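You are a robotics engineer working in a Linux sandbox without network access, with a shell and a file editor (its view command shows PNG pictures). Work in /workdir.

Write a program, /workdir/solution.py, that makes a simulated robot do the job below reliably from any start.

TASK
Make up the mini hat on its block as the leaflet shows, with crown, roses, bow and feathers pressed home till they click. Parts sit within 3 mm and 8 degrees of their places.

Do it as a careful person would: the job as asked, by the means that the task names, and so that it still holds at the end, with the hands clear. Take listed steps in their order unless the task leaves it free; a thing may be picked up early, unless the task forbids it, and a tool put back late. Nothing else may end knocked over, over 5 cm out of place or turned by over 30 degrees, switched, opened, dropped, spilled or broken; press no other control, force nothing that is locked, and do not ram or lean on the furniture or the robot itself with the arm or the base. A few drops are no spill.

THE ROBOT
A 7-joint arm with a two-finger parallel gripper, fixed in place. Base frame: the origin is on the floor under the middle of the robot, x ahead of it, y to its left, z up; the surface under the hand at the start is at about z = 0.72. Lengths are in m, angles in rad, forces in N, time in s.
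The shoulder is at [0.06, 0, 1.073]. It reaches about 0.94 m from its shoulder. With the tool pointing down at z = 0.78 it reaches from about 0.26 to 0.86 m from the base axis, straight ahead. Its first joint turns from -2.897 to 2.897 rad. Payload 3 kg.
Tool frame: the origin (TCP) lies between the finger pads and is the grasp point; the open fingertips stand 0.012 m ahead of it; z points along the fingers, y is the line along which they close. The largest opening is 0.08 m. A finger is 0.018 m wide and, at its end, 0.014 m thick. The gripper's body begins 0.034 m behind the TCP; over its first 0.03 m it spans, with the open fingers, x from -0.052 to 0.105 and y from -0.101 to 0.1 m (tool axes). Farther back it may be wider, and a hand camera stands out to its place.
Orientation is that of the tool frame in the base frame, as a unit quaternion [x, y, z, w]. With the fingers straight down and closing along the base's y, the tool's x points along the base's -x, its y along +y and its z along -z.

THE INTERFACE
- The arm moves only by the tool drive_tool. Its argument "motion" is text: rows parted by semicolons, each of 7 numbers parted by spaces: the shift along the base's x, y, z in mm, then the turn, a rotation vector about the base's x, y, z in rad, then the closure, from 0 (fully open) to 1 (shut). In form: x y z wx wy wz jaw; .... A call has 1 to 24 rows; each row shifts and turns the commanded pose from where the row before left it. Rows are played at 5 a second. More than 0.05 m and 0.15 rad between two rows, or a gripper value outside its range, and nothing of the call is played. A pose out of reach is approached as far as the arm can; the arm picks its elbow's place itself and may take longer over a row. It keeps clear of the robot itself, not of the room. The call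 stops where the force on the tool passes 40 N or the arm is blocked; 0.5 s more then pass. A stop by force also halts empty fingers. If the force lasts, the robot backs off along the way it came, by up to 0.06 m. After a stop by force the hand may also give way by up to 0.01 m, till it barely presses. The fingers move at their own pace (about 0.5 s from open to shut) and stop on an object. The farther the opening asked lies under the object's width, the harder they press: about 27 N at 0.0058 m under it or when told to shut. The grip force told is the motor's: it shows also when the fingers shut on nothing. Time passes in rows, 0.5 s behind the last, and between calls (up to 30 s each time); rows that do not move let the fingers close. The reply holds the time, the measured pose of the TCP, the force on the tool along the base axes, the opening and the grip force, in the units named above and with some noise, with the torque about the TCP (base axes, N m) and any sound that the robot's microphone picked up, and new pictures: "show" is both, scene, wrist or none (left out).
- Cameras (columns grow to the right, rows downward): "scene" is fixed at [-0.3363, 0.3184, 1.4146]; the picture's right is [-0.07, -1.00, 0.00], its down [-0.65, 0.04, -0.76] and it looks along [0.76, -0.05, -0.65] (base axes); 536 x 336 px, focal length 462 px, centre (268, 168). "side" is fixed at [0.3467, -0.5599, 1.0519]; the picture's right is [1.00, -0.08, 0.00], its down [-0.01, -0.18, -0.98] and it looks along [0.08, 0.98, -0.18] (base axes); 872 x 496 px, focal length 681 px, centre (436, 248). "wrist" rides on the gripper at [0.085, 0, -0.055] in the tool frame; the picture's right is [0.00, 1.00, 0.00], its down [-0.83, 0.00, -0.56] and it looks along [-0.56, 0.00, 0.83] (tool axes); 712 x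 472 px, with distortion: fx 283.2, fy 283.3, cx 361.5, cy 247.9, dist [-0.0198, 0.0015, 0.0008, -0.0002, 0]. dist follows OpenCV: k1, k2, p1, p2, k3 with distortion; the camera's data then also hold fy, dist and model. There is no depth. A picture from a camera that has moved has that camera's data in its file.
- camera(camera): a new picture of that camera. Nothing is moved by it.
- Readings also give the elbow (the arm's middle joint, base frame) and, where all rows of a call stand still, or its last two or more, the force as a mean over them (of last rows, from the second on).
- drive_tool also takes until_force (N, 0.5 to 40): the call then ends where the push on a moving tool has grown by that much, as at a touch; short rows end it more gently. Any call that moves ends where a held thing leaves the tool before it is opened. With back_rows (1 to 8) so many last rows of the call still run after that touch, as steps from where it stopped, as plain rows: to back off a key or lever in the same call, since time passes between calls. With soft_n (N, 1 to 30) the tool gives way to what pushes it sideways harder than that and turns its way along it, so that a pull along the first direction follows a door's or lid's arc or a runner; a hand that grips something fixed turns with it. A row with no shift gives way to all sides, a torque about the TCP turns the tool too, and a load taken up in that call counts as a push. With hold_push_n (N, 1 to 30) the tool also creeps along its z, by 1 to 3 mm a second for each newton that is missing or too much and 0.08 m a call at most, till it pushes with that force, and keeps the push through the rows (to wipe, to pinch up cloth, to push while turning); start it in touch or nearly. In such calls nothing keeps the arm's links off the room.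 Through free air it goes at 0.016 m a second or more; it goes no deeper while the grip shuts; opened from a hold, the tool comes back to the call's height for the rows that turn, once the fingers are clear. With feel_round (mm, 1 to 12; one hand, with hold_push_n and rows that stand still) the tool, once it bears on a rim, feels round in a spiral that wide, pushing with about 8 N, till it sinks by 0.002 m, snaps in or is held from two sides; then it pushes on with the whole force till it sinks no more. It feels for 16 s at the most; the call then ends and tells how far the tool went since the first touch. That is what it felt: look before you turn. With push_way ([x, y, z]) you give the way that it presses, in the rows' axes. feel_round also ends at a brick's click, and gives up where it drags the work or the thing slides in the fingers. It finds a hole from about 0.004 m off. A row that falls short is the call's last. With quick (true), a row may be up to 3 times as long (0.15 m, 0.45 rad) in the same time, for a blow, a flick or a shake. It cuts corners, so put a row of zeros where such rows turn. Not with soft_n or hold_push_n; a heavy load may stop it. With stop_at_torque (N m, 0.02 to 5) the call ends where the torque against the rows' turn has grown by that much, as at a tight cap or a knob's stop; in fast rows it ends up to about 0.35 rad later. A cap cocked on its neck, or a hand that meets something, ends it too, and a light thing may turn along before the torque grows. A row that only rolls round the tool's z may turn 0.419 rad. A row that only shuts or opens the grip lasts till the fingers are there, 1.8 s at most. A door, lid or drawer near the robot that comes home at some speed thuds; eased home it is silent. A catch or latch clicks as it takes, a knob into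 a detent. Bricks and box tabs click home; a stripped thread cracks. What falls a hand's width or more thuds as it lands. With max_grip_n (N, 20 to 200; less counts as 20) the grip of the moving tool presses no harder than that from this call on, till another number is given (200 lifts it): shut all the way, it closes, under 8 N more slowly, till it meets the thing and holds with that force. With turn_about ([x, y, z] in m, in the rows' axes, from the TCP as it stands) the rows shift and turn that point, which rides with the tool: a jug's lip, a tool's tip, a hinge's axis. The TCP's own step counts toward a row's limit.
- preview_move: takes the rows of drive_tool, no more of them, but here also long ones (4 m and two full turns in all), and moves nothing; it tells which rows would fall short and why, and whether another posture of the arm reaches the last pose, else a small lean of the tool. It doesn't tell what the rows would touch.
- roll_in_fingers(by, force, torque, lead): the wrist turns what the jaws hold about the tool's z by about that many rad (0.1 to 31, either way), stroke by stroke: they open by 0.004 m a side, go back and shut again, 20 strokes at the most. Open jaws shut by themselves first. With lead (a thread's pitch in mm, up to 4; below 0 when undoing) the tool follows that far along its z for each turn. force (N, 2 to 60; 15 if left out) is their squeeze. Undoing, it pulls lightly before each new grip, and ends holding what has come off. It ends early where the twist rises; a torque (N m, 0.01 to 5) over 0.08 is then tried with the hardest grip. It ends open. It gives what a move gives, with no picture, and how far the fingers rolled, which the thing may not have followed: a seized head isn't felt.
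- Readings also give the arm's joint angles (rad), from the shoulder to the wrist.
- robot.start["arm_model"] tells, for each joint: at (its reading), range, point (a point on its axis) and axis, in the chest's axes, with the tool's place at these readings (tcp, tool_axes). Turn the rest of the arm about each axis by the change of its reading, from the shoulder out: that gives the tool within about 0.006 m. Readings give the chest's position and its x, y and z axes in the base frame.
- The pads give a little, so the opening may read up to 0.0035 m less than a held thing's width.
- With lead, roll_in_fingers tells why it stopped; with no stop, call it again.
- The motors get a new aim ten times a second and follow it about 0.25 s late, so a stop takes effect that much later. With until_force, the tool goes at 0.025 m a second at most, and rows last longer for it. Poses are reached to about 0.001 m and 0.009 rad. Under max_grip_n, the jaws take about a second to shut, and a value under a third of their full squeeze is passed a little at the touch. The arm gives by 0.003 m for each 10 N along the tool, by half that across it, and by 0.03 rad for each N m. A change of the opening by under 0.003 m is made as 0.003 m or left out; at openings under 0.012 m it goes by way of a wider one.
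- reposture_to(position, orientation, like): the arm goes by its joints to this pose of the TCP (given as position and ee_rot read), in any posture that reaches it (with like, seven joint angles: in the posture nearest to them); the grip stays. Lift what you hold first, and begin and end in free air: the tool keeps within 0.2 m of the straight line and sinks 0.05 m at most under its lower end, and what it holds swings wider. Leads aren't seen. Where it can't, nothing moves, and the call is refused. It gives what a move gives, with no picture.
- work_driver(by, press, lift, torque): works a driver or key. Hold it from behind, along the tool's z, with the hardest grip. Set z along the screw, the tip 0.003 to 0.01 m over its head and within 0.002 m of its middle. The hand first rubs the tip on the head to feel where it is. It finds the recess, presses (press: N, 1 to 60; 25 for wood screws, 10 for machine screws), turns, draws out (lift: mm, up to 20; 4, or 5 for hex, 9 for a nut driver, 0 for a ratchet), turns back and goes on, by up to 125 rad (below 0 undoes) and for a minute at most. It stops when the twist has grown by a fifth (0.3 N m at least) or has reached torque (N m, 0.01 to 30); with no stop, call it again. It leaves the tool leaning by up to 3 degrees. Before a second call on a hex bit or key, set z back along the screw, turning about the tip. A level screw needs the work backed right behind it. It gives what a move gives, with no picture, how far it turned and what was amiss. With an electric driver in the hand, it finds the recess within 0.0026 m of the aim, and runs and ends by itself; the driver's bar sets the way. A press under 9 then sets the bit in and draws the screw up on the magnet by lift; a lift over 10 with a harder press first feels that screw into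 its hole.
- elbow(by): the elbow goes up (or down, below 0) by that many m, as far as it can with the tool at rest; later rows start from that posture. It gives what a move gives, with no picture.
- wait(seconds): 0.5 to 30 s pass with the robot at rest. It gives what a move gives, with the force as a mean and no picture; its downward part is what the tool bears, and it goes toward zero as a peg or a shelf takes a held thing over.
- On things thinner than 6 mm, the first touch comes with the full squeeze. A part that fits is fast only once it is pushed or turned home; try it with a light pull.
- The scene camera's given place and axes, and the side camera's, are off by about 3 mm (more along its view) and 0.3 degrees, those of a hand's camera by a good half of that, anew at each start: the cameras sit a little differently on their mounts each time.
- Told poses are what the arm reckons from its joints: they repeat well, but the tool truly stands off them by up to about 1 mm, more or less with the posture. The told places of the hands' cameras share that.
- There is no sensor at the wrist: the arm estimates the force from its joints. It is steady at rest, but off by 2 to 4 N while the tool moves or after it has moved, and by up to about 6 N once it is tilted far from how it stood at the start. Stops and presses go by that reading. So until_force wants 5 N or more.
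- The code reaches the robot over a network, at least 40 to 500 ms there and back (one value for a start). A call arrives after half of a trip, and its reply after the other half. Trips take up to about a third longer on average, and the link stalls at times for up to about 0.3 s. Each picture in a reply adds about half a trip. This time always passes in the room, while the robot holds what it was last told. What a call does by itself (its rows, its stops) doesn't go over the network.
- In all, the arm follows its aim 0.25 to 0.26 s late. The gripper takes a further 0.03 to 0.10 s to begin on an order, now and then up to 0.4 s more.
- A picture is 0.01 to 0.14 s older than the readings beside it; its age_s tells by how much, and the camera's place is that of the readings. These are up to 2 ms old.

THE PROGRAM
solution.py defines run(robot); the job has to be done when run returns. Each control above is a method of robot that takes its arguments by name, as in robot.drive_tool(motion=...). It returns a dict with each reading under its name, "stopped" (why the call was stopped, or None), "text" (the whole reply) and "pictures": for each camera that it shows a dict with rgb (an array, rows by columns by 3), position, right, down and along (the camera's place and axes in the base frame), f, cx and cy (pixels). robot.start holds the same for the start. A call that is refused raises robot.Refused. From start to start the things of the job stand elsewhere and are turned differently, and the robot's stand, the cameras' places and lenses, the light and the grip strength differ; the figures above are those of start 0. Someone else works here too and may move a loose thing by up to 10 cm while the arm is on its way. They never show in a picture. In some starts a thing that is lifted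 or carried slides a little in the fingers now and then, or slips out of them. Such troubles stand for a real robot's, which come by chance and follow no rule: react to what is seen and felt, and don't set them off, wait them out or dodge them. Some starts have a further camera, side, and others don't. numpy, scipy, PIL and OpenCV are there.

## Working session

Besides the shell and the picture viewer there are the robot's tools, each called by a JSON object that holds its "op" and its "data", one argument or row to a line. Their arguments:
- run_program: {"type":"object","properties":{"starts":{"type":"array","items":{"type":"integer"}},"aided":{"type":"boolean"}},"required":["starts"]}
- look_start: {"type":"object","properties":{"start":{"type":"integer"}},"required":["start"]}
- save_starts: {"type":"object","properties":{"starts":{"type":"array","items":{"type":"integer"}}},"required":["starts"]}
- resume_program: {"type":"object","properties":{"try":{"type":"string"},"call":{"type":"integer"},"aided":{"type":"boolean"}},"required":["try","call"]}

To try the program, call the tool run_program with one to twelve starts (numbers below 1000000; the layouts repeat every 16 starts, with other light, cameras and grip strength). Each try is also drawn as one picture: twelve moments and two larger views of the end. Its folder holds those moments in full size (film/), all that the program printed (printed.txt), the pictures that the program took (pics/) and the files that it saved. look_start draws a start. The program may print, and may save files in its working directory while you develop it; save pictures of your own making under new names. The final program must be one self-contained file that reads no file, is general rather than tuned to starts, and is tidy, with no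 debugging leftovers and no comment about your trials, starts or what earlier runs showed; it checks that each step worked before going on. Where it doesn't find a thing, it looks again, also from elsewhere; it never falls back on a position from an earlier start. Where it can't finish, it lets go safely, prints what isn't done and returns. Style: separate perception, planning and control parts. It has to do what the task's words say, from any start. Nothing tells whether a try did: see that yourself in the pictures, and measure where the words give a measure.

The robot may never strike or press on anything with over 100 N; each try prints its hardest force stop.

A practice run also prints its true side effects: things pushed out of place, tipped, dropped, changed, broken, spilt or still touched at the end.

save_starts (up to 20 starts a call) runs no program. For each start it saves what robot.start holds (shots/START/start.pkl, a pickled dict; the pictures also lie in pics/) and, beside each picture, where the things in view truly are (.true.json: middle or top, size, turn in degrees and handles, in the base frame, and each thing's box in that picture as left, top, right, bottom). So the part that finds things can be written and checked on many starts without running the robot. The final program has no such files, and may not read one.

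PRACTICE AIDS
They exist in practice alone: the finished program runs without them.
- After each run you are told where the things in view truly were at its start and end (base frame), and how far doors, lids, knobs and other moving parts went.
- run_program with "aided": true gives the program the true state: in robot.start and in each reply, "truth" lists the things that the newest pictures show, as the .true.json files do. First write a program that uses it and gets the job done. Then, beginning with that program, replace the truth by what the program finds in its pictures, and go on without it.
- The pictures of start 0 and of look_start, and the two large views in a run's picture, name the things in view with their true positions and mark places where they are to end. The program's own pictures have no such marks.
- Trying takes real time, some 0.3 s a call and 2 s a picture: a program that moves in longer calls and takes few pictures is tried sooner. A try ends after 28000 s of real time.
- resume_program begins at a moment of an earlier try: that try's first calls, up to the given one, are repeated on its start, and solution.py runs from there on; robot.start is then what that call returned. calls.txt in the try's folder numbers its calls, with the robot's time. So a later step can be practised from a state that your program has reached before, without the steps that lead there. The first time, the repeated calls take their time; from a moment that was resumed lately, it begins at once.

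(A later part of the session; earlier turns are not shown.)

View /workdir/tmp/a.png

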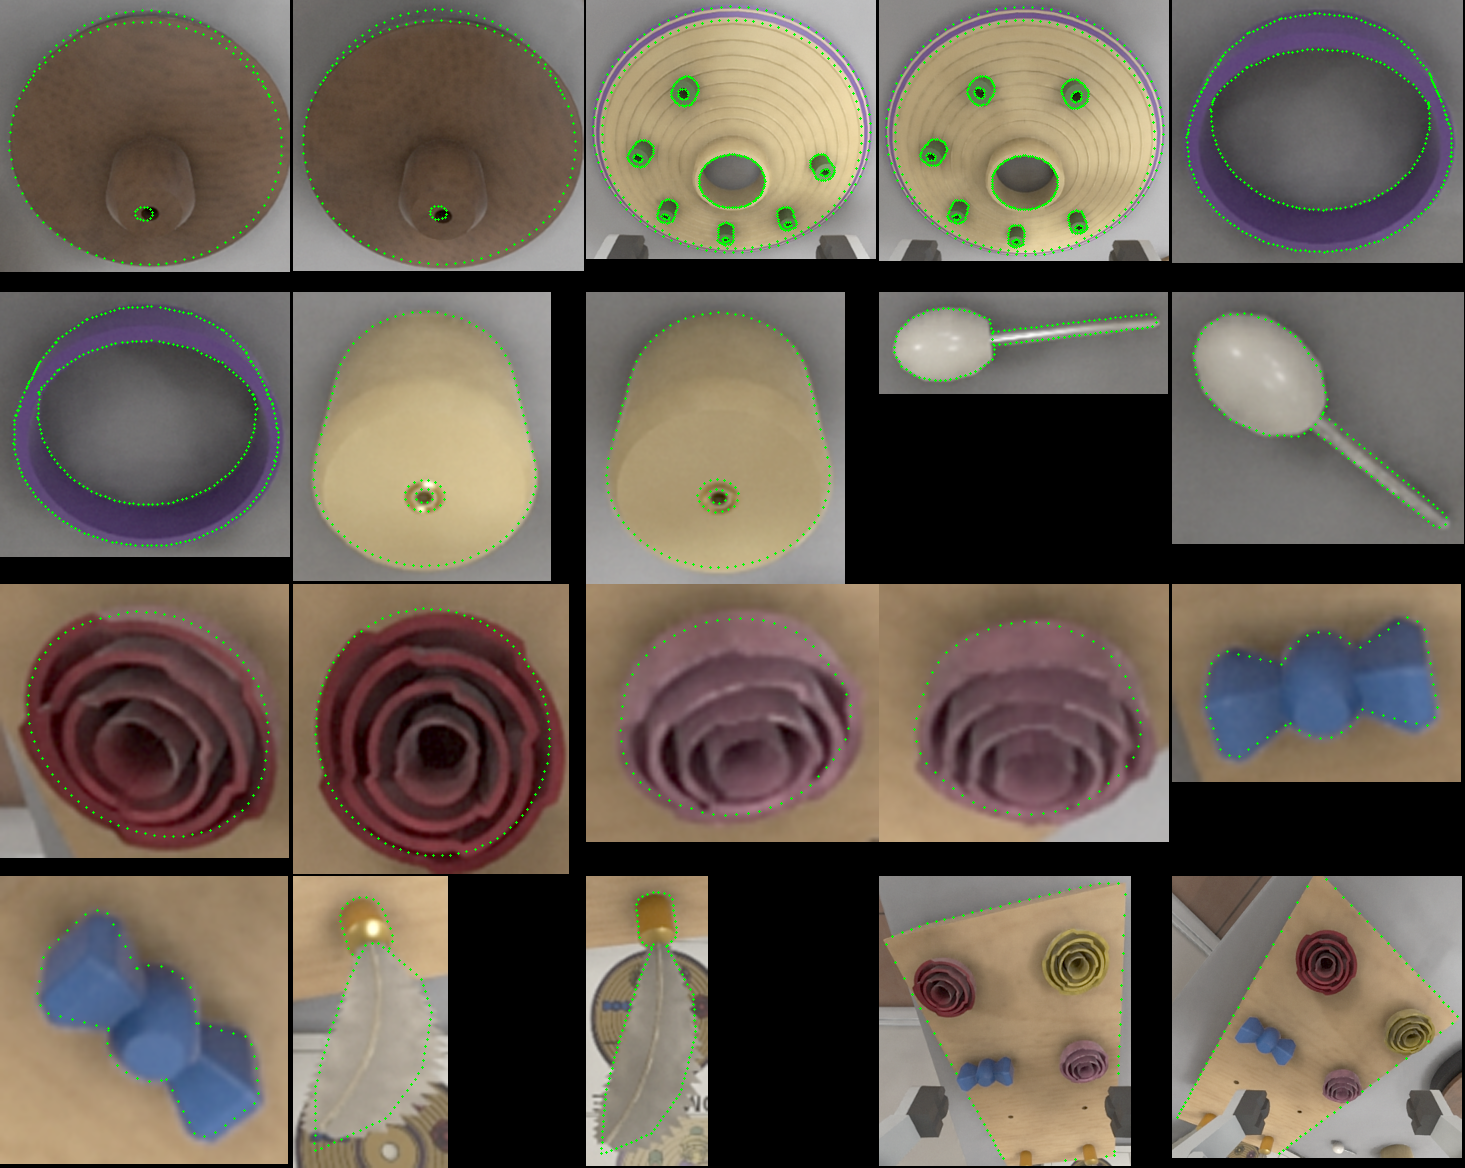

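```bash
cd /workdir && ls -la . src tmp runs | head -120 && cat src/00_head.py src/10_models.py
```

```text
.:
total 64
drwxr-xr-x  8 agent agent 4096 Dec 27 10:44 .
drwxr-xr-x 22 root  root  4096 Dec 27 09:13 ..
-rw-r--r--  1 agent agent 1185 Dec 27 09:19 base.py
-rw-r--r--  1 agent agent 2323 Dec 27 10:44 dev.py
-rw-r--r--  1 agent agent  783 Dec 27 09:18 dump.py
-rw-r--r--  1 agent agent 5071 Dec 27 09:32 geo.py
-rw-r--r--  1 agent agent  820 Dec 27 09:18 mont.py
drwxr-xr-x  2 agent agent 4096 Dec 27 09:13 pics
drwxr-xr-x 33 agent agent 4096 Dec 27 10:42 runs
drwxr-xr-x 38 agent agent 4096 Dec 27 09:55 shots
-rw-r--r--  1 agent agent 6995 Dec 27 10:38 solution.py
drwxr-xr-x  2 agent agent 4096 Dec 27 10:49 src
drwxr-xr-x  3 agent agent 4096 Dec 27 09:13 start0
drwxr-xr-x  2 agent agent 4096 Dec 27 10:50 tmp

runs:
total 132
drwxr-xr-x 33 agent agent 4096 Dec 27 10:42 .
drwxr-xr-x  8 agent agent 4096 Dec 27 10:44 ..
drwxr-xr-x  4 agent agent 4096 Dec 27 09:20 002_start6
drwxr-xr-x  4 agent agent 4096 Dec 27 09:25 003_start6
drwxr-xr-x  4 agent agent 4096 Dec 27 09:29 004_start6
drwxr-xr-x  4 agent agent 4096 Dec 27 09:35 005_start6
drwxr-xr-x  4 agent agent 4096 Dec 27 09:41 006_start6
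drwxr-xr-x  4 agent agent 4096 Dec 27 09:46 007_start0
drwxr-xr-x  4 agent agent 4096 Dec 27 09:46 007_start12
drwxr-xr-x  4 agent agent 4096 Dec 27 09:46 007_start14
drwxr-xr-x  4 agent agent 4096 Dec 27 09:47 007_start9
drwxr-xr-x  4 agent agent 4096 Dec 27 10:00 009_start6
drwxr-xr-x  4 agent agent 4096 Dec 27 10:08 010_start6
drwxr-xr-x  4 agent agent 4096 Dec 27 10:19 011_start6
drwxr-xr-x  4 agent agent 4096 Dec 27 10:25 012_start6
drwxr-xr-x  4 agent agent 4096 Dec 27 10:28 013_start6
drwxr-xr-x  4 agent agent 4096 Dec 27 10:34 014_start6
drwxr-xr-x  4 agent agent 4096 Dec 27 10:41 015_start0
drwxr-xr-x  4 agent agent 4096 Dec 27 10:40 015_start1
drwxr-xr-x  4 agent agent 4096 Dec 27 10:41 015_start2
drwxr-xr-x  4 agent agent 4096 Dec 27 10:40 015_start3
drwxr-xr-x  4 agent agent 4096 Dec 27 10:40 015_start4
drwxr-xr-x  4 agent agent 4096 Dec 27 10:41 015_start5
drwxr-xr-x  4 agent agent 4096 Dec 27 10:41 015_start6
drwxr-xr-x  4 agent agent 4096 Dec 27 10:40 015_start7
drwxr-xr-x  4 agent agent 4096 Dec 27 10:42 016_start10
drwxr-xr-x  4 agent agent 4096 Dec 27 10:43 016_start11
drwxr-xr-x  4 agent agent 4096 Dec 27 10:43 016_start12
drwxr-xr-x  4 agent agent 4096 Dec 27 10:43 016_start13
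drwxr-xr-x  4 agent agent 4096 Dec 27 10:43 016_start14
drwxr-xr-x  4 agent agent 4096 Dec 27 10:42 016_start15
drwxr-xr-x  4 agent agent 4096 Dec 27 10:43 016_start8
drwxr-xr-x  4 agent agent 4096 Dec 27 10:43 016_start9

src:
total 68
drwxr-xr-x 2 agent agent 4096 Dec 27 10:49 .
drwxr-xr-x 8 agent agent 4096 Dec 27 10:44 ..
-rw-r--r-- 1 agent agent 3484 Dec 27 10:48 00_head.py
-rw-r--r-- 1 agent agent 7153 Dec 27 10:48 10_models.py
-rw-r--r-- 1 agent agent 8785 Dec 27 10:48 20_views.py
-rw-r--r-- 1 agent agent 6059 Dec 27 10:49 30_fit.py
-rw-r--r-- 1 agent agent 2494 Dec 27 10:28 t_dev.py
-rw-r--r-- 1 agent agent 1170 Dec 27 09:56 t_phys1.py
-rw-r--r-- 1 agent agent 1637 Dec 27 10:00 t_phys2.py
-rw-r--r-- 1 agent agent 1687 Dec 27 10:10 t_phys3.py
-rw-r--r-- 1 agent agent 1103 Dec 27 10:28 t_phys4.py
-rw-r--r-- 1 agent agent 1082 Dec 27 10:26 t_reach.py
-rw-r--r-- 1 agent agent  989 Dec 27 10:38 t_survey.py

tmp:
total 33656
drwxr-xr-x 2 agent agent    4096 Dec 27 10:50 .
drwxr-xr-x 8 agent agent    4096 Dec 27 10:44 ..
-rw-r--r-- 1 agent agent 1622327 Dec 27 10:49 a.png
-rw-r--r-- 1 agent agent     557 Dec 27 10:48 a.py
-rw-r--r-- 1 agent agent  950344 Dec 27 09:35 b.png
-rw-r--r-- 1 agent agent     292 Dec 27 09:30 brim6.pkl
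-rw-r--r-- 1 agent agent 2051807 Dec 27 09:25 c.png
-rw-r--r-- 1 agent agent    5981 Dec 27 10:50 calib.py
-rw-r--r-- 1 agent agent   25481 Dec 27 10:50 cat.py
-rw-r--r-- 1 agent agent    2075 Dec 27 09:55 col.py
-rw-r--r-- 1 agent agent    1108 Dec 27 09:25 f.py
-rw-r--r-- 1 agent agent    1332 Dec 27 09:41 lay.py
-rw-r--r-- 1 agent agent 2321001 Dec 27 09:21 leaf0.png
-rw-r--r-- 1 agent agent 2532078 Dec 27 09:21 leaf1.png
-rw-r--r-- 1 agent agent 2203668 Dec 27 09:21 leaf2.png
-rw-r--r-- 1 agent agent    1637 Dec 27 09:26 m1.py
-rw-r--r-- 1 agent agent    2374 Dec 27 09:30 m2.py
-rw-r--r-- 1 agent agent    1022 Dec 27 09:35 m3.py
-rw-r--r-- 1 agent agent     603 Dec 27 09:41 m4.py
-rw-r--r-- 1 agent agent    1657 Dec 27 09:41 m5.py
-rw-r--r-- 1 agent agent 2371544 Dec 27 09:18 m_scene0.png
-rw-r--r-- 1 agent agent 2289179 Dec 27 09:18 m_scene1.png
-rw-r--r-- 1 agent agent 2567616 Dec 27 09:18 m_side0.png
-rw-r--r-- 1 agent agent 2809905 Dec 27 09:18 m_side1.png
-rw-r--r-- 1 agent agent 2682529 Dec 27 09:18 m_side2.png
-rw-r--r-- 1 agent agent 2707156 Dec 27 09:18 m_side3.png
-rw-r--r-- 1 agent agent 1703808 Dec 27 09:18 m_wrist0.png
-rw-r--r-- 1 agent agent 1776017 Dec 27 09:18 m_wrist1.png
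-rw-r--r-- 1 agent agent 1890462 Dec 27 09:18 m_wrist2.png
-rw-r--r-- 1 agent agent 1844434 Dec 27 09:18 m_wrist3.png
-rw-r--r-- 1 agent agent     455 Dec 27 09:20 rect.py
-rw-r--r-- 1 agent agent     296 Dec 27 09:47 s1.py
-rw-r--r-- 1 agent agent     516 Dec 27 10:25 show.py
-rw-r--r-- 1 agent agent    2062 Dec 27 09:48 st.py
-rw-r--r-- 1 agent agent    1231 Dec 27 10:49 t1.py
-rw-r--r-- 1 agent agent     712 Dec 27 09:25 v.py
"""Makes up the mini hat on its block, in the order of the leaflet.

Sections: poses and part models, perception, planning, control, the job.
Lengths are in m, angles in rad, poses are 4x4 matrices in the base frame.
"""
from dataclasses import dataclass, field

import cv2
import numpy as np
from scipy.ndimage import gaussian_filter1d, minimum_filter1d
from scipy.spatial import ConvexHull, cKDTree
from scipy.spatial.transform import Rotation

MM = 0.001
DEG = np.pi / 180
TABLE_Z = 0.72
UP = np.array([0.0, 0.0, 1.0])
SHOULDER = np.array([0.06, 0.0, 1.073])
FINGERS_DOWN = np.diag([-1.0, 1.0, -1.0])


class Trouble(Exception):
    """A step did not work out."""


class Dropped(Trouble):
    """The held part has left the fingers."""


# ======================================================================================
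# Poses
# ======================================================================================

def turn(vector):
    return Rotation.from_rotvec(vector).as_matrix()


def rotvec(matrix):
    return Rotation.from_matrix(matrix).as_rotvec()


def pose(position=(0, 0, 0), axes=None):
    result = np.eye(4)
    result[:3, 3] = position
    if axes is not None:
        result[:3, :3] = axes
    return result


def upright(position, yaw=0.0):
    return pose(position, turn(UP * yaw))


def inverse(frame):
    return pose(-frame[:3, 3] @ frame[:3, :3], frame[:3, :3].T)


def apply(frame, points):
    return np.asarray(points) @ frame[:3, :3].T + frame[:3, 3]


def shifted(frame, shift):
    return pose(frame[:3, 3] + shift, frame[:3, :3])


def unit(vector):
    return vector / np.maximum(np.linalg.norm(vector, axis=-1, keepdims=True), 1e-12)


def heading(angle):
    return np.array([np.cos(angle), np.sin(angle), 0.0])


def wrap(angle, low=-np.pi):
    return (angle - low) % (2 * np.pi) + low


def swing(start, end):
    """Rotation vector of the shortest turn from one direction to another."""
    normal = np.cross(start, end)
    return unit(normal) * np.arctan2(np.linalg.norm(normal), start @ end)


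def yaw_of(frame):
    axes = turn(swing(frame[:3, 2], UP)) @ frame[:3, :3]
    return np.arctan2(axes[1, 0], axes[0, 0])


def tilt_of(frame):
    return np.arccos(np.clip(frame[2, 2], -1, 1))


def bearing(point):
    """Direction from the shoulder to a point, seen from above."""
    return np.arctan2(point[1] - SHOULDER[1], point[0] - SHOULDER[0])


def tool_axes(yaw, lean=(0, 0, 0)):
    """Fingers down, turned by yaw about the vertical, then leaned by a rotation vector."""
    return turn(lean) @ turn(UP * yaw) @ FINGERS_DOWN


def tool_angles(tool):
    """Inverse of tool_axes; the yaw is unwrapped to the range that the last joint covers."""
    lean = swing(-UP, tool[:3, 2])
    axes = turn(-lean) @ tool[:3, :3] @ FINGERS_DOWN
    outward = bearing(tool[:3, 3])
    return outward + wrap(np.arctan2(axes[1, 0], axes[0, 0]) - outward, -2.355), lean


def glide(start, end, step, turn_step=0.12):
    """Tool poses after start up to end: a straight line that turns the way the wrist can."""
    (yaw0, lean0), (yaw1, lean1) = tool_angles(start), tool_angles(end)
    shift = end[:3, 3] - start[:3, 3]
    angle = np.hypot(yaw1 - yaw0, np.linalg.norm(lean1 - lean0))
    count = int(max(1, np.ceil(np.linalg.norm(shift) / step), np.ceil(angle / turn_step)))
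    return [pose(start[:3, 3] + shift * s, tool_axes(yaw0 + (yaw1 - yaw0) * s, lean0 + (lean1 - lean0) * s))
            for s in np.arange(1, count + 1) / count]


# ======================================================================================
# Shapes of the parts and of the hand (given in mm, kept in m)
# ======================================================================================

class Piece:
    """A convex solid of one colour."""

    def __init__(self, colour, corners):
        self.colour = colour
        self.corners = np.array(corners, float) * MM
        self.hull = ConvexHull(self.corners)
        self.planes = np.unique(self.hull.equations.round(6), axis=0)
        self.middle = self.corners.mean(0)
        self.radius = np.linalg.norm(self.corners - self.middle, axis=1).max()

    def entry(self, eye, ends, grow=0.0):
        """Share of the way from eye to each end at which the ray enters; inf where it misses."""
        result = np.full(len(ends), np.inf)
        near = np.linalg.norm(np.cross(unit(ends - eye), self.middle - eye), axis=1) < self.radius + 2 * grow
        height = self.planes[:, :3] @ eye + self.planes[:, 3] - grow
        rate = (ends[near] - eye) @ self.planes[:, :3].T + 1e-15
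        crossing = -height / rate
        enter = np.where(rate < 0, crossing, 0).max(1)
        result[near] = np.where(enter < np.where(rate > 0, crossing, np.inf).min(1), enter, np.inf)
        return result

    def skin(self, spacing):
        """Points spread over the surface."""
        faces = self.corners[self.hull.simplices]
        areas = np.linalg.norm(np.cross(faces[:, 1] - faces[:, 0], faces[:, 2] - faces[:, 0]), axis=1) / 2
        faces = np.repeat(faces, np.ceil(5 * areas / spacing ** 2).astype(int), axis=0)
        weights = np.random.default_rng(0).dirichlet((1, 1, 1), len(faces))
        return np.vstack([self.corners, np.einsum('ij,ijk->ik', weights, faces)])


@dataclass(eq=False)
class Part:
    name: str
    pieces: list
    rings: list = field(default_factory=list)   # circles on top faces: x, y, z, radius
    grips: list = field(default_factory=list)   # middle x, y, z, turn of the closing line from y, width
    rests: list = field(default_factory=list)   # ways of lying on the table: rotation vector
    period: float = 0.0                         # turn about z that leaves it unchanged; 0 if round
    lead: float = 0.0                           # how far it travels into or onto its seat
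    clicks: bool = False

    def __post_init__(self):
        self.corners = np.vstack([piece.corners for piece in self.pieces])
        self.middle = (self.corners.min(0) + self.corners.max(0)) / 2
        self.radius = np.linalg.norm(self.corners - self.middle, axis=1).max()
        spacing = 2.5 * MM if self.radius < 0.06 else 4 * MM
        self.skin = thinned(np.vstack([piece.skin(spacing) for piece in self.pieces]), spacing)


def thinned(points, spacing):
    """The first point of each cell of a grid."""
    return points[np.unique(np.floor(points / spacing), axis=0, return_index=True)[1]]


def circle(x, y, z, radius, count):
    angles = np.arange(count) * 2 * np.pi / count
    return np.c_[x + radius * np.cos(angles), y + radius * np.sin(angles), np.full(count, z)]


def lathe(colour, profile, x=0.0, y=0.0):
    sides = int(np.clip(8 * np.sqrt(max(radius for radius, _ in profile)), 12, 72))
    return Piece(colour, np.vstack([circle(x, y, z, radius, sides) for radius, z in profile]))


def box(colour, xs, ys, zs):
    return Piece(colour, [(x, y, z) for x in xs for y in ys for z in zs])


def tube(colour, inner, outer, height, count=24):
    angles = np.arange(count + 1) * 2 * np.pi / count
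    return [Piece(colour, [heading(a) * r + UP * z for a in ends for r in (inner, outer) for z in (0, height)])
            for ends in zip(angles, angles[1:])]


def stem():
    return lathe('green', [(1.2, -9), (1.8, -8), (1.8, 0)])


def make_rose(colour):
    bloom = lathe(colour, [(9.5, 3.5), (12.4, 7), (13.4, 12.5), (10.5, 16), (4.5, 19)])
    return Part(colour + ' rose', [bloom, lathe('green', [(4.5, 0), (5, 3.5)]), stem()],
                grips=[(0, 0, 11, 0, 27)], lead=9 * MM, clicks=True)


def make_bow():
    sections = [(4, 2.5, 5.5, 11.5), (14.5, 5.5, 2, 15.5), (16.5, 4.5, 3.5, 14)]
    wings = [Piece('blue', [(side * x, y, z) for x, half, *zs in sections for y in (-half, half) for z in zs])
             for side in (-1, 1)]
    knot = lathe('blue', [(4.5, 0), (6, 3), (6, 13), (3.5, 17)])
    return Part('bow', [knot, *wings, stem()], grips=[(0, 0, 9, 0, 12)], period=np.pi, lead=9 * MM, clicks=True)


def make_feather(name):
    blades = [[(-1.5, 16), (1.5, 16), (-8, 35), (8, 30), (-7, 48), (15, 48)],
              [(-7, 48), (15, 48), (-1, 64), (20, 64), (8, 75), (22, 80)]]
    vane = [Piece('vane', [(x, y, z) for x, z in blade for y in (-0.6, 0.6)]) for blade in blades]
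    ferrule = lathe('brass', [(6, 0), (6, 13), (3, 16)])
    return Part(name, [ferrule, *vane, stem()], grips=[(3, 0, 52, 0, 3)], period=2 * np.pi, lead=9 * MM, clicks=True)


SOCKETS = {name: heading(angle * DEG)[:2] * 52 for name, angle in (
    ('red rose', 195), ('pink rose', 245), ('yellow rose', 295), ('bow', 345),
    ('left feather', 145), ('right feather', 35))}
RACK_HOLES = [(x, y, 44) for x in (-30, 30) for y in (-90, -30, 30, 90)]

BLOCK = Part('block', [lathe('brown', [(60, 20), (60, 28)]), lathe('black', [(62, 0), (62, 12)]),
                       lathe('brown', [(17.5, 28), (17.5, 49), (12.5, 58)])], rings=[(0, 0, 58, 3.2)])
RACK = Part('rack', [box('wood', (-55, 55), (-115, 115), (0, 44))], period=np.pi)
BRIM = Part('brim', [lathe('straw', [(80, 0), (80, 3.5)]), lathe('straw', [(22, 3.5), (22, 15), (20.5, 18.4)]),
                     *[lathe('green', [(5.45, 3.5), (5.45, 14.3)], *at) for at in SOCKETS.values()]],
            rings=[(0, 0, 3.56, 75.3), (0, 0, 18.4, 18.1), *[(*at, 14.3, 2.37) for at in SOCKETS.values()]],
            grips=[(0, 0, 11, 0, 44)], period=2 * np.pi, lead=30 * MM)
CROWN = Part('crown', [lathe('straw', [(25.5, 0), (25.5, 41), (22, 45)])],
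             rings=[(0, 0, 45.5, 4.5), (0, 0, 45.5, 2.0)], grips=[(0, 0, 30, 0, 51)], lead=26.5 * MM, clicks=True)
BAND = Part('band', tube('purple', 26.6, 29, 13), grips=[(0, 0, 7, 0, 58)], lead=45 * MM)
PIN = Part('pin', [lathe('pearl', [(4, -10), (6.3, -6), (7.5, -1), (7.3, 2.5), (5.8, 6.5), (3.5, 9), (1, 10)]),
                   lathe('steel', [(0.7, -45), (1.4, -44), (1.4, -10)])], grips=[(0, 0, 0, 0, 15)], lead=35 * MM)
ROSES = [make_rose(colour) for colour in ('red', 'pink', 'yellow')]
BOW = make_bow()
FEATHERS = [make_feather(name) for name in ('left feather', 'right feather')]
TRIMMINGS = [*ROSES, BOW, *FEATHERS]


def finger_boxes(gap):
    """Lowest and highest corners of the boxes round both fingers, in tool axes."""
    inner = gap / 2 / MM
    right = [((-9.5, inner, -8), (9.5, inner + 15.5, 12.5)), ((-11, inner + 1, -34), (11, inner + 27, -8))]
    left = [((low[0], -high[1], low[2]), (high[0], -low[1], high[2])) for low, high in right]
    return np.array(right + left) * MM


BODY_BOXES = np.array([((-32, -104, -130), (32, 104, -34)), ((-55, -25, -100), (-30, 25, -45)),
                       ((30, -22, -110), (118, 22, -47)), ((-70, -70, -290), (70, 70, -100))]) * MM
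```

```bash
cd /workdir && cat src/20_views.py src/30_fit.py
```

```text
# ======================================================================================
# Perception: pictures of the hand camera
# ======================================================================================

CAMERA_PITCH = np.arctan2(85, 125)
CAMERA_MOUNT = pose((0.085, 0, -0.055), turn((0, -CAMERA_PITCH, 0)) @ turn(UP * np.pi / 2))

# Hue in the plane of log(R/G) and log(B/G) with its tolerance, least and greatest saturation.
COLOURS = {
    'brown': (-42, 10, 0.25, 0.75), 'straw': (-71, 8, 0.25, 0.8), 'wood': (-61, 6, 0.3, 1.1),
    'purple': (68, 16, 0.25, 1.3), 'blue': (128, 14, 0.3, 1.8), 'green': (-125, 20, 0.25, 1.3),
    'red': (0, 12, 0.55, 1.8), 'pink': (17, 16, 0.25, 0.62), 'yellow': (-80, 8, 0.55, 1.8),
    'brass': (-67, 7, 0.75, 2.2)}


@dataclass
class Lens:
    """What is peculiar to the hand camera: where it truly sits, and its colour cast."""
    mount: np.ndarray
    white: np.ndarray


class View:
    def __init__(self, picture, gap, lens):
        self.rgb, self.gap, self.lens = picture['rgb'], gap, lens
        axes = Rotation.from_matrix(np.array([picture[k] for k in ('right', 'down', 'along')]).T).as_matrix()
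        self.tool = pose(picture['position'], axes) @ inverse(CAMERA_MOUNT)
        self.focal = np.array([picture['f'], picture.get('fy', picture['f'])])
        self.centre = np.array([picture['cx'], picture['cy']]) - 0.5
        self.distortion = picture.get('dist', np.zeros(5))
        self.image = self.rgb.astype(np.float32)
        self.maps = {}

    @property
    def camera(self):
        return self.tool @ self.lens.mount

    def project(self, points):
        """Pixels of points; those behind the camera or far out of its field go off the picture."""
        local = apply(inverse(self.camera), points)
        depth = np.maximum(local[..., 2], 1e-4)
        x, y = np.clip(local[..., 0] / depth, -2, 2), np.clip(local[..., 1] / depth, -2, 2)
        k1, k2, p1, p2, k3 = self.distortion
        r = x * x + y * y
        gain = 1 + r * (k1 + r * (k2 + r * k3))
        bent = [x * gain + 2 * p1 * x * y + p2 * (r + 2 * x * x), y * gain + p1 * (r + 2 * y * y) + 2 * p2 * x * y]
        return np.stack(bent, -1) * self.focal + self.centre

    def pixel_rates(self, points, directions):
        """Pixels that each point moves along a direction of the picture, per m along the base axes."""
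        camera = self.camera
        local = apply(inverse(camera), points)
        slope = np.sum(directions * local[:, :2], 1) / local[:, 2]
        return np.c_[directions, -slope] @ camera[:3, :3].T * (self.focal[0] / local[:, 2:])

    def free(self):
        """1 where the picture shows something else than the fingers."""
        if 'free' not in self.maps:
            mask = np.ones(self.rgb.shape[:2], np.uint8)
            for low, high in finger_boxes(self.gap):
                corners = np.array(np.meshgrid(*zip(low - MM * np.array([1, 0, 0]), high))).reshape(3, -1).T
                pixels = cv2.convexHull(self.project(apply(self.tool, corners)).astype(np.float32))
                cv2.fillConvexPoly(mask, pixels.round().astype(np.int32), 0)
            mask[int(self.project(apply(self.tool, (0.032, 0, -0.034)))[1]):] = 0
            mask[:2] = mask[-2:] = mask[:, :2] = mask[:, -2:] = 0
            self.maps['free'] = cv2.erode(mask, np.ones((3, 3))).astype(np.float32)
        return self.maps['free']

    def likeness(self, colour):
        """How well each pixel has that colour, from 0 to 1."""
        if colour not in self.maps:
            light = np.log(cv2.GaussianBlur(self.image, (0, 0), 0.9) + 4)
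            tint = light[..., ::2] - light[..., 1:2] - self.lens.white.astype(np.float32)
            saturation = np.hypot(tint[..., 0], tint[..., 1])
            if colour in COLOURS:
                hue, tolerance, least, most = COLOURS[colour]
                off = wrap(np.arctan2(tint[..., 1], tint[..., 0]) - hue * DEG) / (tolerance * DEG)
                excess = np.log((saturation + 1e-6) / np.clip(saturation, least, most)) / 0.2
                result = np.exp(-0.5 * (off ** 4 / 2 + excess ** 2))
            else:
                result = np.exp(-0.5 * (saturation / 0.2) ** 4)
            self.maps[colour] = result.astype(np.float32)
        return self.maps[colour]


def sample(image, pixels):
    """Values of a picture at a table of pixels; 0 outside of it."""
    return cv2.remap(image, pixels.astype(np.float32), None, cv2.INTER_LINEAR)


def edge_profiles(view, pixels, normals, reach):
    """Steps along the normals through the pixels, and the change of colour per pixel at each step."""
    steps = np.arange(-reach - 2, reach + 2.01, 0.5)
    line = pixels[:, None] + normals[:, None] * steps[:, None]
    along = normals[:, None, ::-1] * (1, -1)
    colours = sum(sample(view.image, line + along * k) for k in (-1, 0, 1)) / 3
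    change = 2 * gaussian_filter1d(colours, 1.3, axis=1, order=1)
    change /= colours.mean((1, 2), keepdims=True) + 15
    clear = minimum_filter1d(sample(view.free(), line), 5, axis=1)
    return steps[4:-4], change[:, 4:-4], clear[:, 4:-4]


def nearest_edges(steps, strength, reach):
    """Place and strength of the most likely edge of each profile."""
    inner = strength[:, 1:-1]
    peaks = inner * (inner >= strength[:, :-2]) * (inner > strength[:, 2:])
    best = np.argmax(np.sqrt(peaks) * np.exp(-0.5 * (steps[1:-1] / (0.7 * reach)) ** 2), axis=1)
    rows = np.arange(len(best))
    before, peak, after = (strength[rows, best + k] for k in range(3))
    fraction = np.clip(0.5 * (before - after) / np.minimum(before - 2 * peak + after, -1e-9), -1, 1)
    return steps[best + 1] + 0.5 * fraction, peaks[rows, best]


def calibrate(picture, gap):
    """The camera's colour cast from the light fingers, and its true place from the dark pads' edges."""
    lens = Lens(CAMERA_MOUNT.copy(), np.zeros(2))
    view = View(picture, gap, lens)
    shanks = np.array([[(11, side * (gap / 2 / MM + 16 + k), -20 - k) for k in range(-4, 5)] for side in (-1, 1)])
    light = np.log(sample(cv2.blur(view.image, (5, 5)), view.project(apply(view.tool, shanks * MM))) + 4)
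    lens.white = np.median(light[..., ::2] - light[..., 1:2], axis=(0, 1)) + (0.02, 0.03)

    corners = np.array([(7.83, 3.85, 10.29), (7.83, 9.85, 10.29), (10.22, 8.74, -4.98),
                        (-6.8, 7.52, -6.65), (-6.8, 2.52, -6.65)]) * MM + (0, gap / 2, 0)
    points, outward = [], []
    for side in (-1, 1):
        chain = apply(view.tool, corners * (1, side, 1))
        for start, end in zip(chain, chain[1:]):
            points.append(start + (end - start) * np.linspace(0.2, 0.8, 10)[:, None])
            across = unit(np.diff(view.project([start, end]), axis=0))[:, ::-1] * (side, -side)
            outward.append(np.repeat(across, 10, axis=0))
    points, outward = np.vstack(points), np.vstack(outward)
    view.maps['free'] = np.ones(view.rgb.shape[:2], np.float32)
    for reach in (20, 8, 3, 2):
        steps, change, _ = edge_profiles(view, view.project(points), outward, reach)
        strength = np.maximum(change.sum(2), 0)
        rates = -view.pixel_rates(points, outward) @ view.tool[:3, :3]
        if reach > 3:
            shift = best_guess(steps, np.sqrt(strength), rates, np.full(3, reach * 0.13 * MM))
        else:
            shift = robust_step(rates, *nearest_edges(steps, strength, reach), np.full(3, 5 * MM), np.zeros(3))
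        lens.mount[:3, 3] += shift
    return lens


def best_guess(steps, evidence, rates, spread):
    """Of many random small moves, the one that brings the most outline points onto edges."""
    evidence = gaussian_filter1d(evidence, max(1.5, len(steps) / 30), axis=1)
    evidence[:, [0, -1]] = evidence.mean() / 2
    generator, best = np.random.default_rng(0), np.zeros(len(spread))
    for scale in (1, 0.4, 0.15):
        moves = np.vstack([best, best + generator.normal(size=(400, len(spread))) * spread * scale])
        index = np.clip((moves @ rates.T - steps[0]) * 2 + 0.5, 0, len(steps) - 1).astype(int)
        merit = evidence[np.arange(len(rates)), index].mean(1)
        best = moves[np.argmax(merit * (1 - 0.015 * np.sum((moves / (spread + 1e-12)) ** 2, axis=1)))]
    return best


def robust_step(rates, offsets, strength, spread, gone):
    """Least-squares move onto the edges found, held back by what is known of the pose."""
    trust = strength / (strength + 0.04) * min(1, 60 / len(rates))
    scaled, move = rates * spread, np.zeros(len(spread))
    for width in (2, 1, 0.6, 0.6):
        weights = trust / (1 + ((scaled @ move - offsets) / width) ** 2) ** 2
        normal = (scaled.T * weights) @ scaled + np.eye(len(spread))
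        move = np.linalg.solve(normal, scaled.T @ (weights * offsets) - gone / (spread + 1e-12))
    return move * spread


# ======================================================================================
# Perception: fitting a part's outline to pictures
# ======================================================================================

@dataclass
class Fit:
    pose: np.ndarray
    support: float = 0.0    # share of the outline that lies on edges
    colour: float = 0.0     # how well the colours within the outline agree
    seen: int = 0           # outline points in sight

    @property
    def score(self):
        return self.support * np.sqrt(self.colour) * min(1, self.seen / 25)


def spread(x=0.0, y=0.0, z=0.0, about_x=0.0, about_y=0.0, about_z=0.0):
    """How far a pose may be off, from mm and degrees."""
    return np.array([x * MM, y * MM, z * MM, about_x * DEG, about_y * DEG, about_z * DEG])


def trace(points, pixels):
    """Evenly spaced points of a closed line, and its outward normals in the picture."""
    sides = np.roll(pixels, -1, axis=0) - pixels
    ends = np.cumsum(np.linalg.norm(sides, axis=1))
    count = int(np.clip(ends[-1] / 3, 8, 90))
    at = (np.arange(count) + 0.5) * ends[-1] / count
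    index = np.minimum(np.searchsorted(ends, at), len(ends) - 1)
    back = ((ends[index] - at) / np.maximum(np.linalg.norm(sides[index], axis=1), 1e-9))[:, None]
    clockwise = np.sign(np.sum(pixels[:, 0] * sides[:, 1] - pixels[:, 1] * sides[:, 0]))
    return (points[index] * back + points[(index + 1) % len(points)] * (1 - back),
            unit(sides[index, ::-1] * (1, -1)) * clockwise)


def outline(part, frame, view, others=()):
    """Visible outline of a part: points in the base frame, normals and colours ('' for rings)."""
    eye = apply(inverse(frame), view.camera[:3, 3])
    lines = []
    for piece in part.pieces:
        pixels = view.project(apply(frame, piece.corners))
        rim = cv2.convexHull(pixels.astype(np.float32), returnPoints=False)[:, 0]
        lines.append((*trace(piece.corners[rim], pixels[rim]), piece.colour))
    for ring in part.rings:
        points = circle(*ring, 96) * MM
        if eye[2] > points[0, 2]:
            lines.append((*trace(points, view.project(apply(frame, points))), ''))
    points = apply(frame, np.vstack([line[0] for line in lines]))
    normals = np.vstack([line[1] for line in lines])
    colours = np.concatenate([[line[2]] * len(line[0]) for line in lines])

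    rates = view.pixel_rates(points, normals)
    beside = points + (colours != '')[:, None] * rates / np.maximum(np.sum(rates ** 2, 1, keepdims=True), 1)
    beside = apply(inverse(frame), beside)
    front = 1 - 0.7 * MM / np.linalg.norm(beside - eye, axis=1)
    shown = sample(view.free(), view.project(points)[None])[0] > 0.99
    for piece in part.pieces:
        entry = piece.entry(eye, beside)
        shown &= (entry > front) & (np.isinf(entry) | (colours != piece.colour))
    for other, other_frame in others:
        eye, ends = apply(inverse(other_frame), view.camera[:3, 3]), apply(inverse(other_frame), points)
        if np.linalg.norm(np.cross(unit(ends - eye), other.middle - eye), axis=1).min() < other.radius + MM:
            for piece in other.pieces:
                shown &= piece.entry(eye, ends, 0.5 * MM) > front - 0.005
    return points[shown], normals[shown], colours[shown]


def colour_profiles(view, pixels, normals, colours, steps):
    """Likeness to the outline's colour just inside and just outside of each step."""
    inside, outside = np.ones((2, len(pixels), len(steps)))
    for colour in set(colours) - {''}:
        rows = colours == colour
        for result, offset in ((inside, -1.5), (outside, 2.5)):
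            line = pixels[rows, None] + normals[rows, None] * (steps + offset)[:, None]
            result[rows] = sample(view.likeness(colour), line)
    return inside, outside


def fit(part, start, views, doubt, others=(), axes=np.eye(3), pivot=None):
    """The pose near start at which the part's outline best matches the views.

    doubt is the spread of the shifts along and the turns about the given axes through the pivot.
    """
    pivot = part.middle if pivot is None else pivot
    frame, gone, result = start, np.zeros(6), Fit(start)
    for reach in (None, 3, 2, 1.5):
        centre = apply(frame, pivot)
        lines = [(view, *outline(part, frame, view, others)) for view in views]
        lines = [line for line in lines if len(line[1]) > 2]
        if not lines:
            return Fit(start)
        rates = []
        for view, points, normals, _ in lines:
            shifts = view.pixel_rates(points, normals)
            rates.append(np.c_[shifts @ axes, np.cross(points - centre, shifts) @ axes])
        rates = np.vstack(rates)
        wide = reach or int(np.clip(2.5 * np.linalg.norm(rates * doubt, axis=1).mean() + 3, 4, 45))
        profiles = []
        for view, points, normals, colours in lines:
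            pixels = view.project(points)
            steps, change, clear = edge_profiles(view, pixels, normals, wide)
            profiles.append([np.linalg.norm(change, axis=2) * (clear > 0.5),
                             *colour_profiles(view, pixels, normals, colours, steps)])
        strength, inside, outside = np.concatenate(profiles, axis=1)
        if reach is None:
            evidence = strength / (strength + 0.08) * (0.25 + inside * (1 - 0.6 * outside))
            move = best_guess(steps, evidence, rates, doubt)
        else:
            offsets, peaks = nearest_edges(steps, strength * (0.5 + 0.5 * inside), reach)
            move = robust_step(rates, offsets, peaks, doubt, gone)
            on_edge = np.exp(-0.5 * ((rates @ move - offsets) / 0.8) ** 2) * peaks ** 2 / (peaks ** 2 + 0.025 ** 2)
            coloured = np.concatenate([line[3] for line in lines]) != ''
            result = Fit(start, on_edge.mean(), np.sum(inside[coloured, len(steps) // 2 - 1]) / max(coloured.sum(), 1),
                         len(rates))
        gone = gone + move
        frame = pose(centre + axes @ move[:3], turn(axes @ move[3:])) @ pose(-centre) @ frame
    result.pose = frame
    return result
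```

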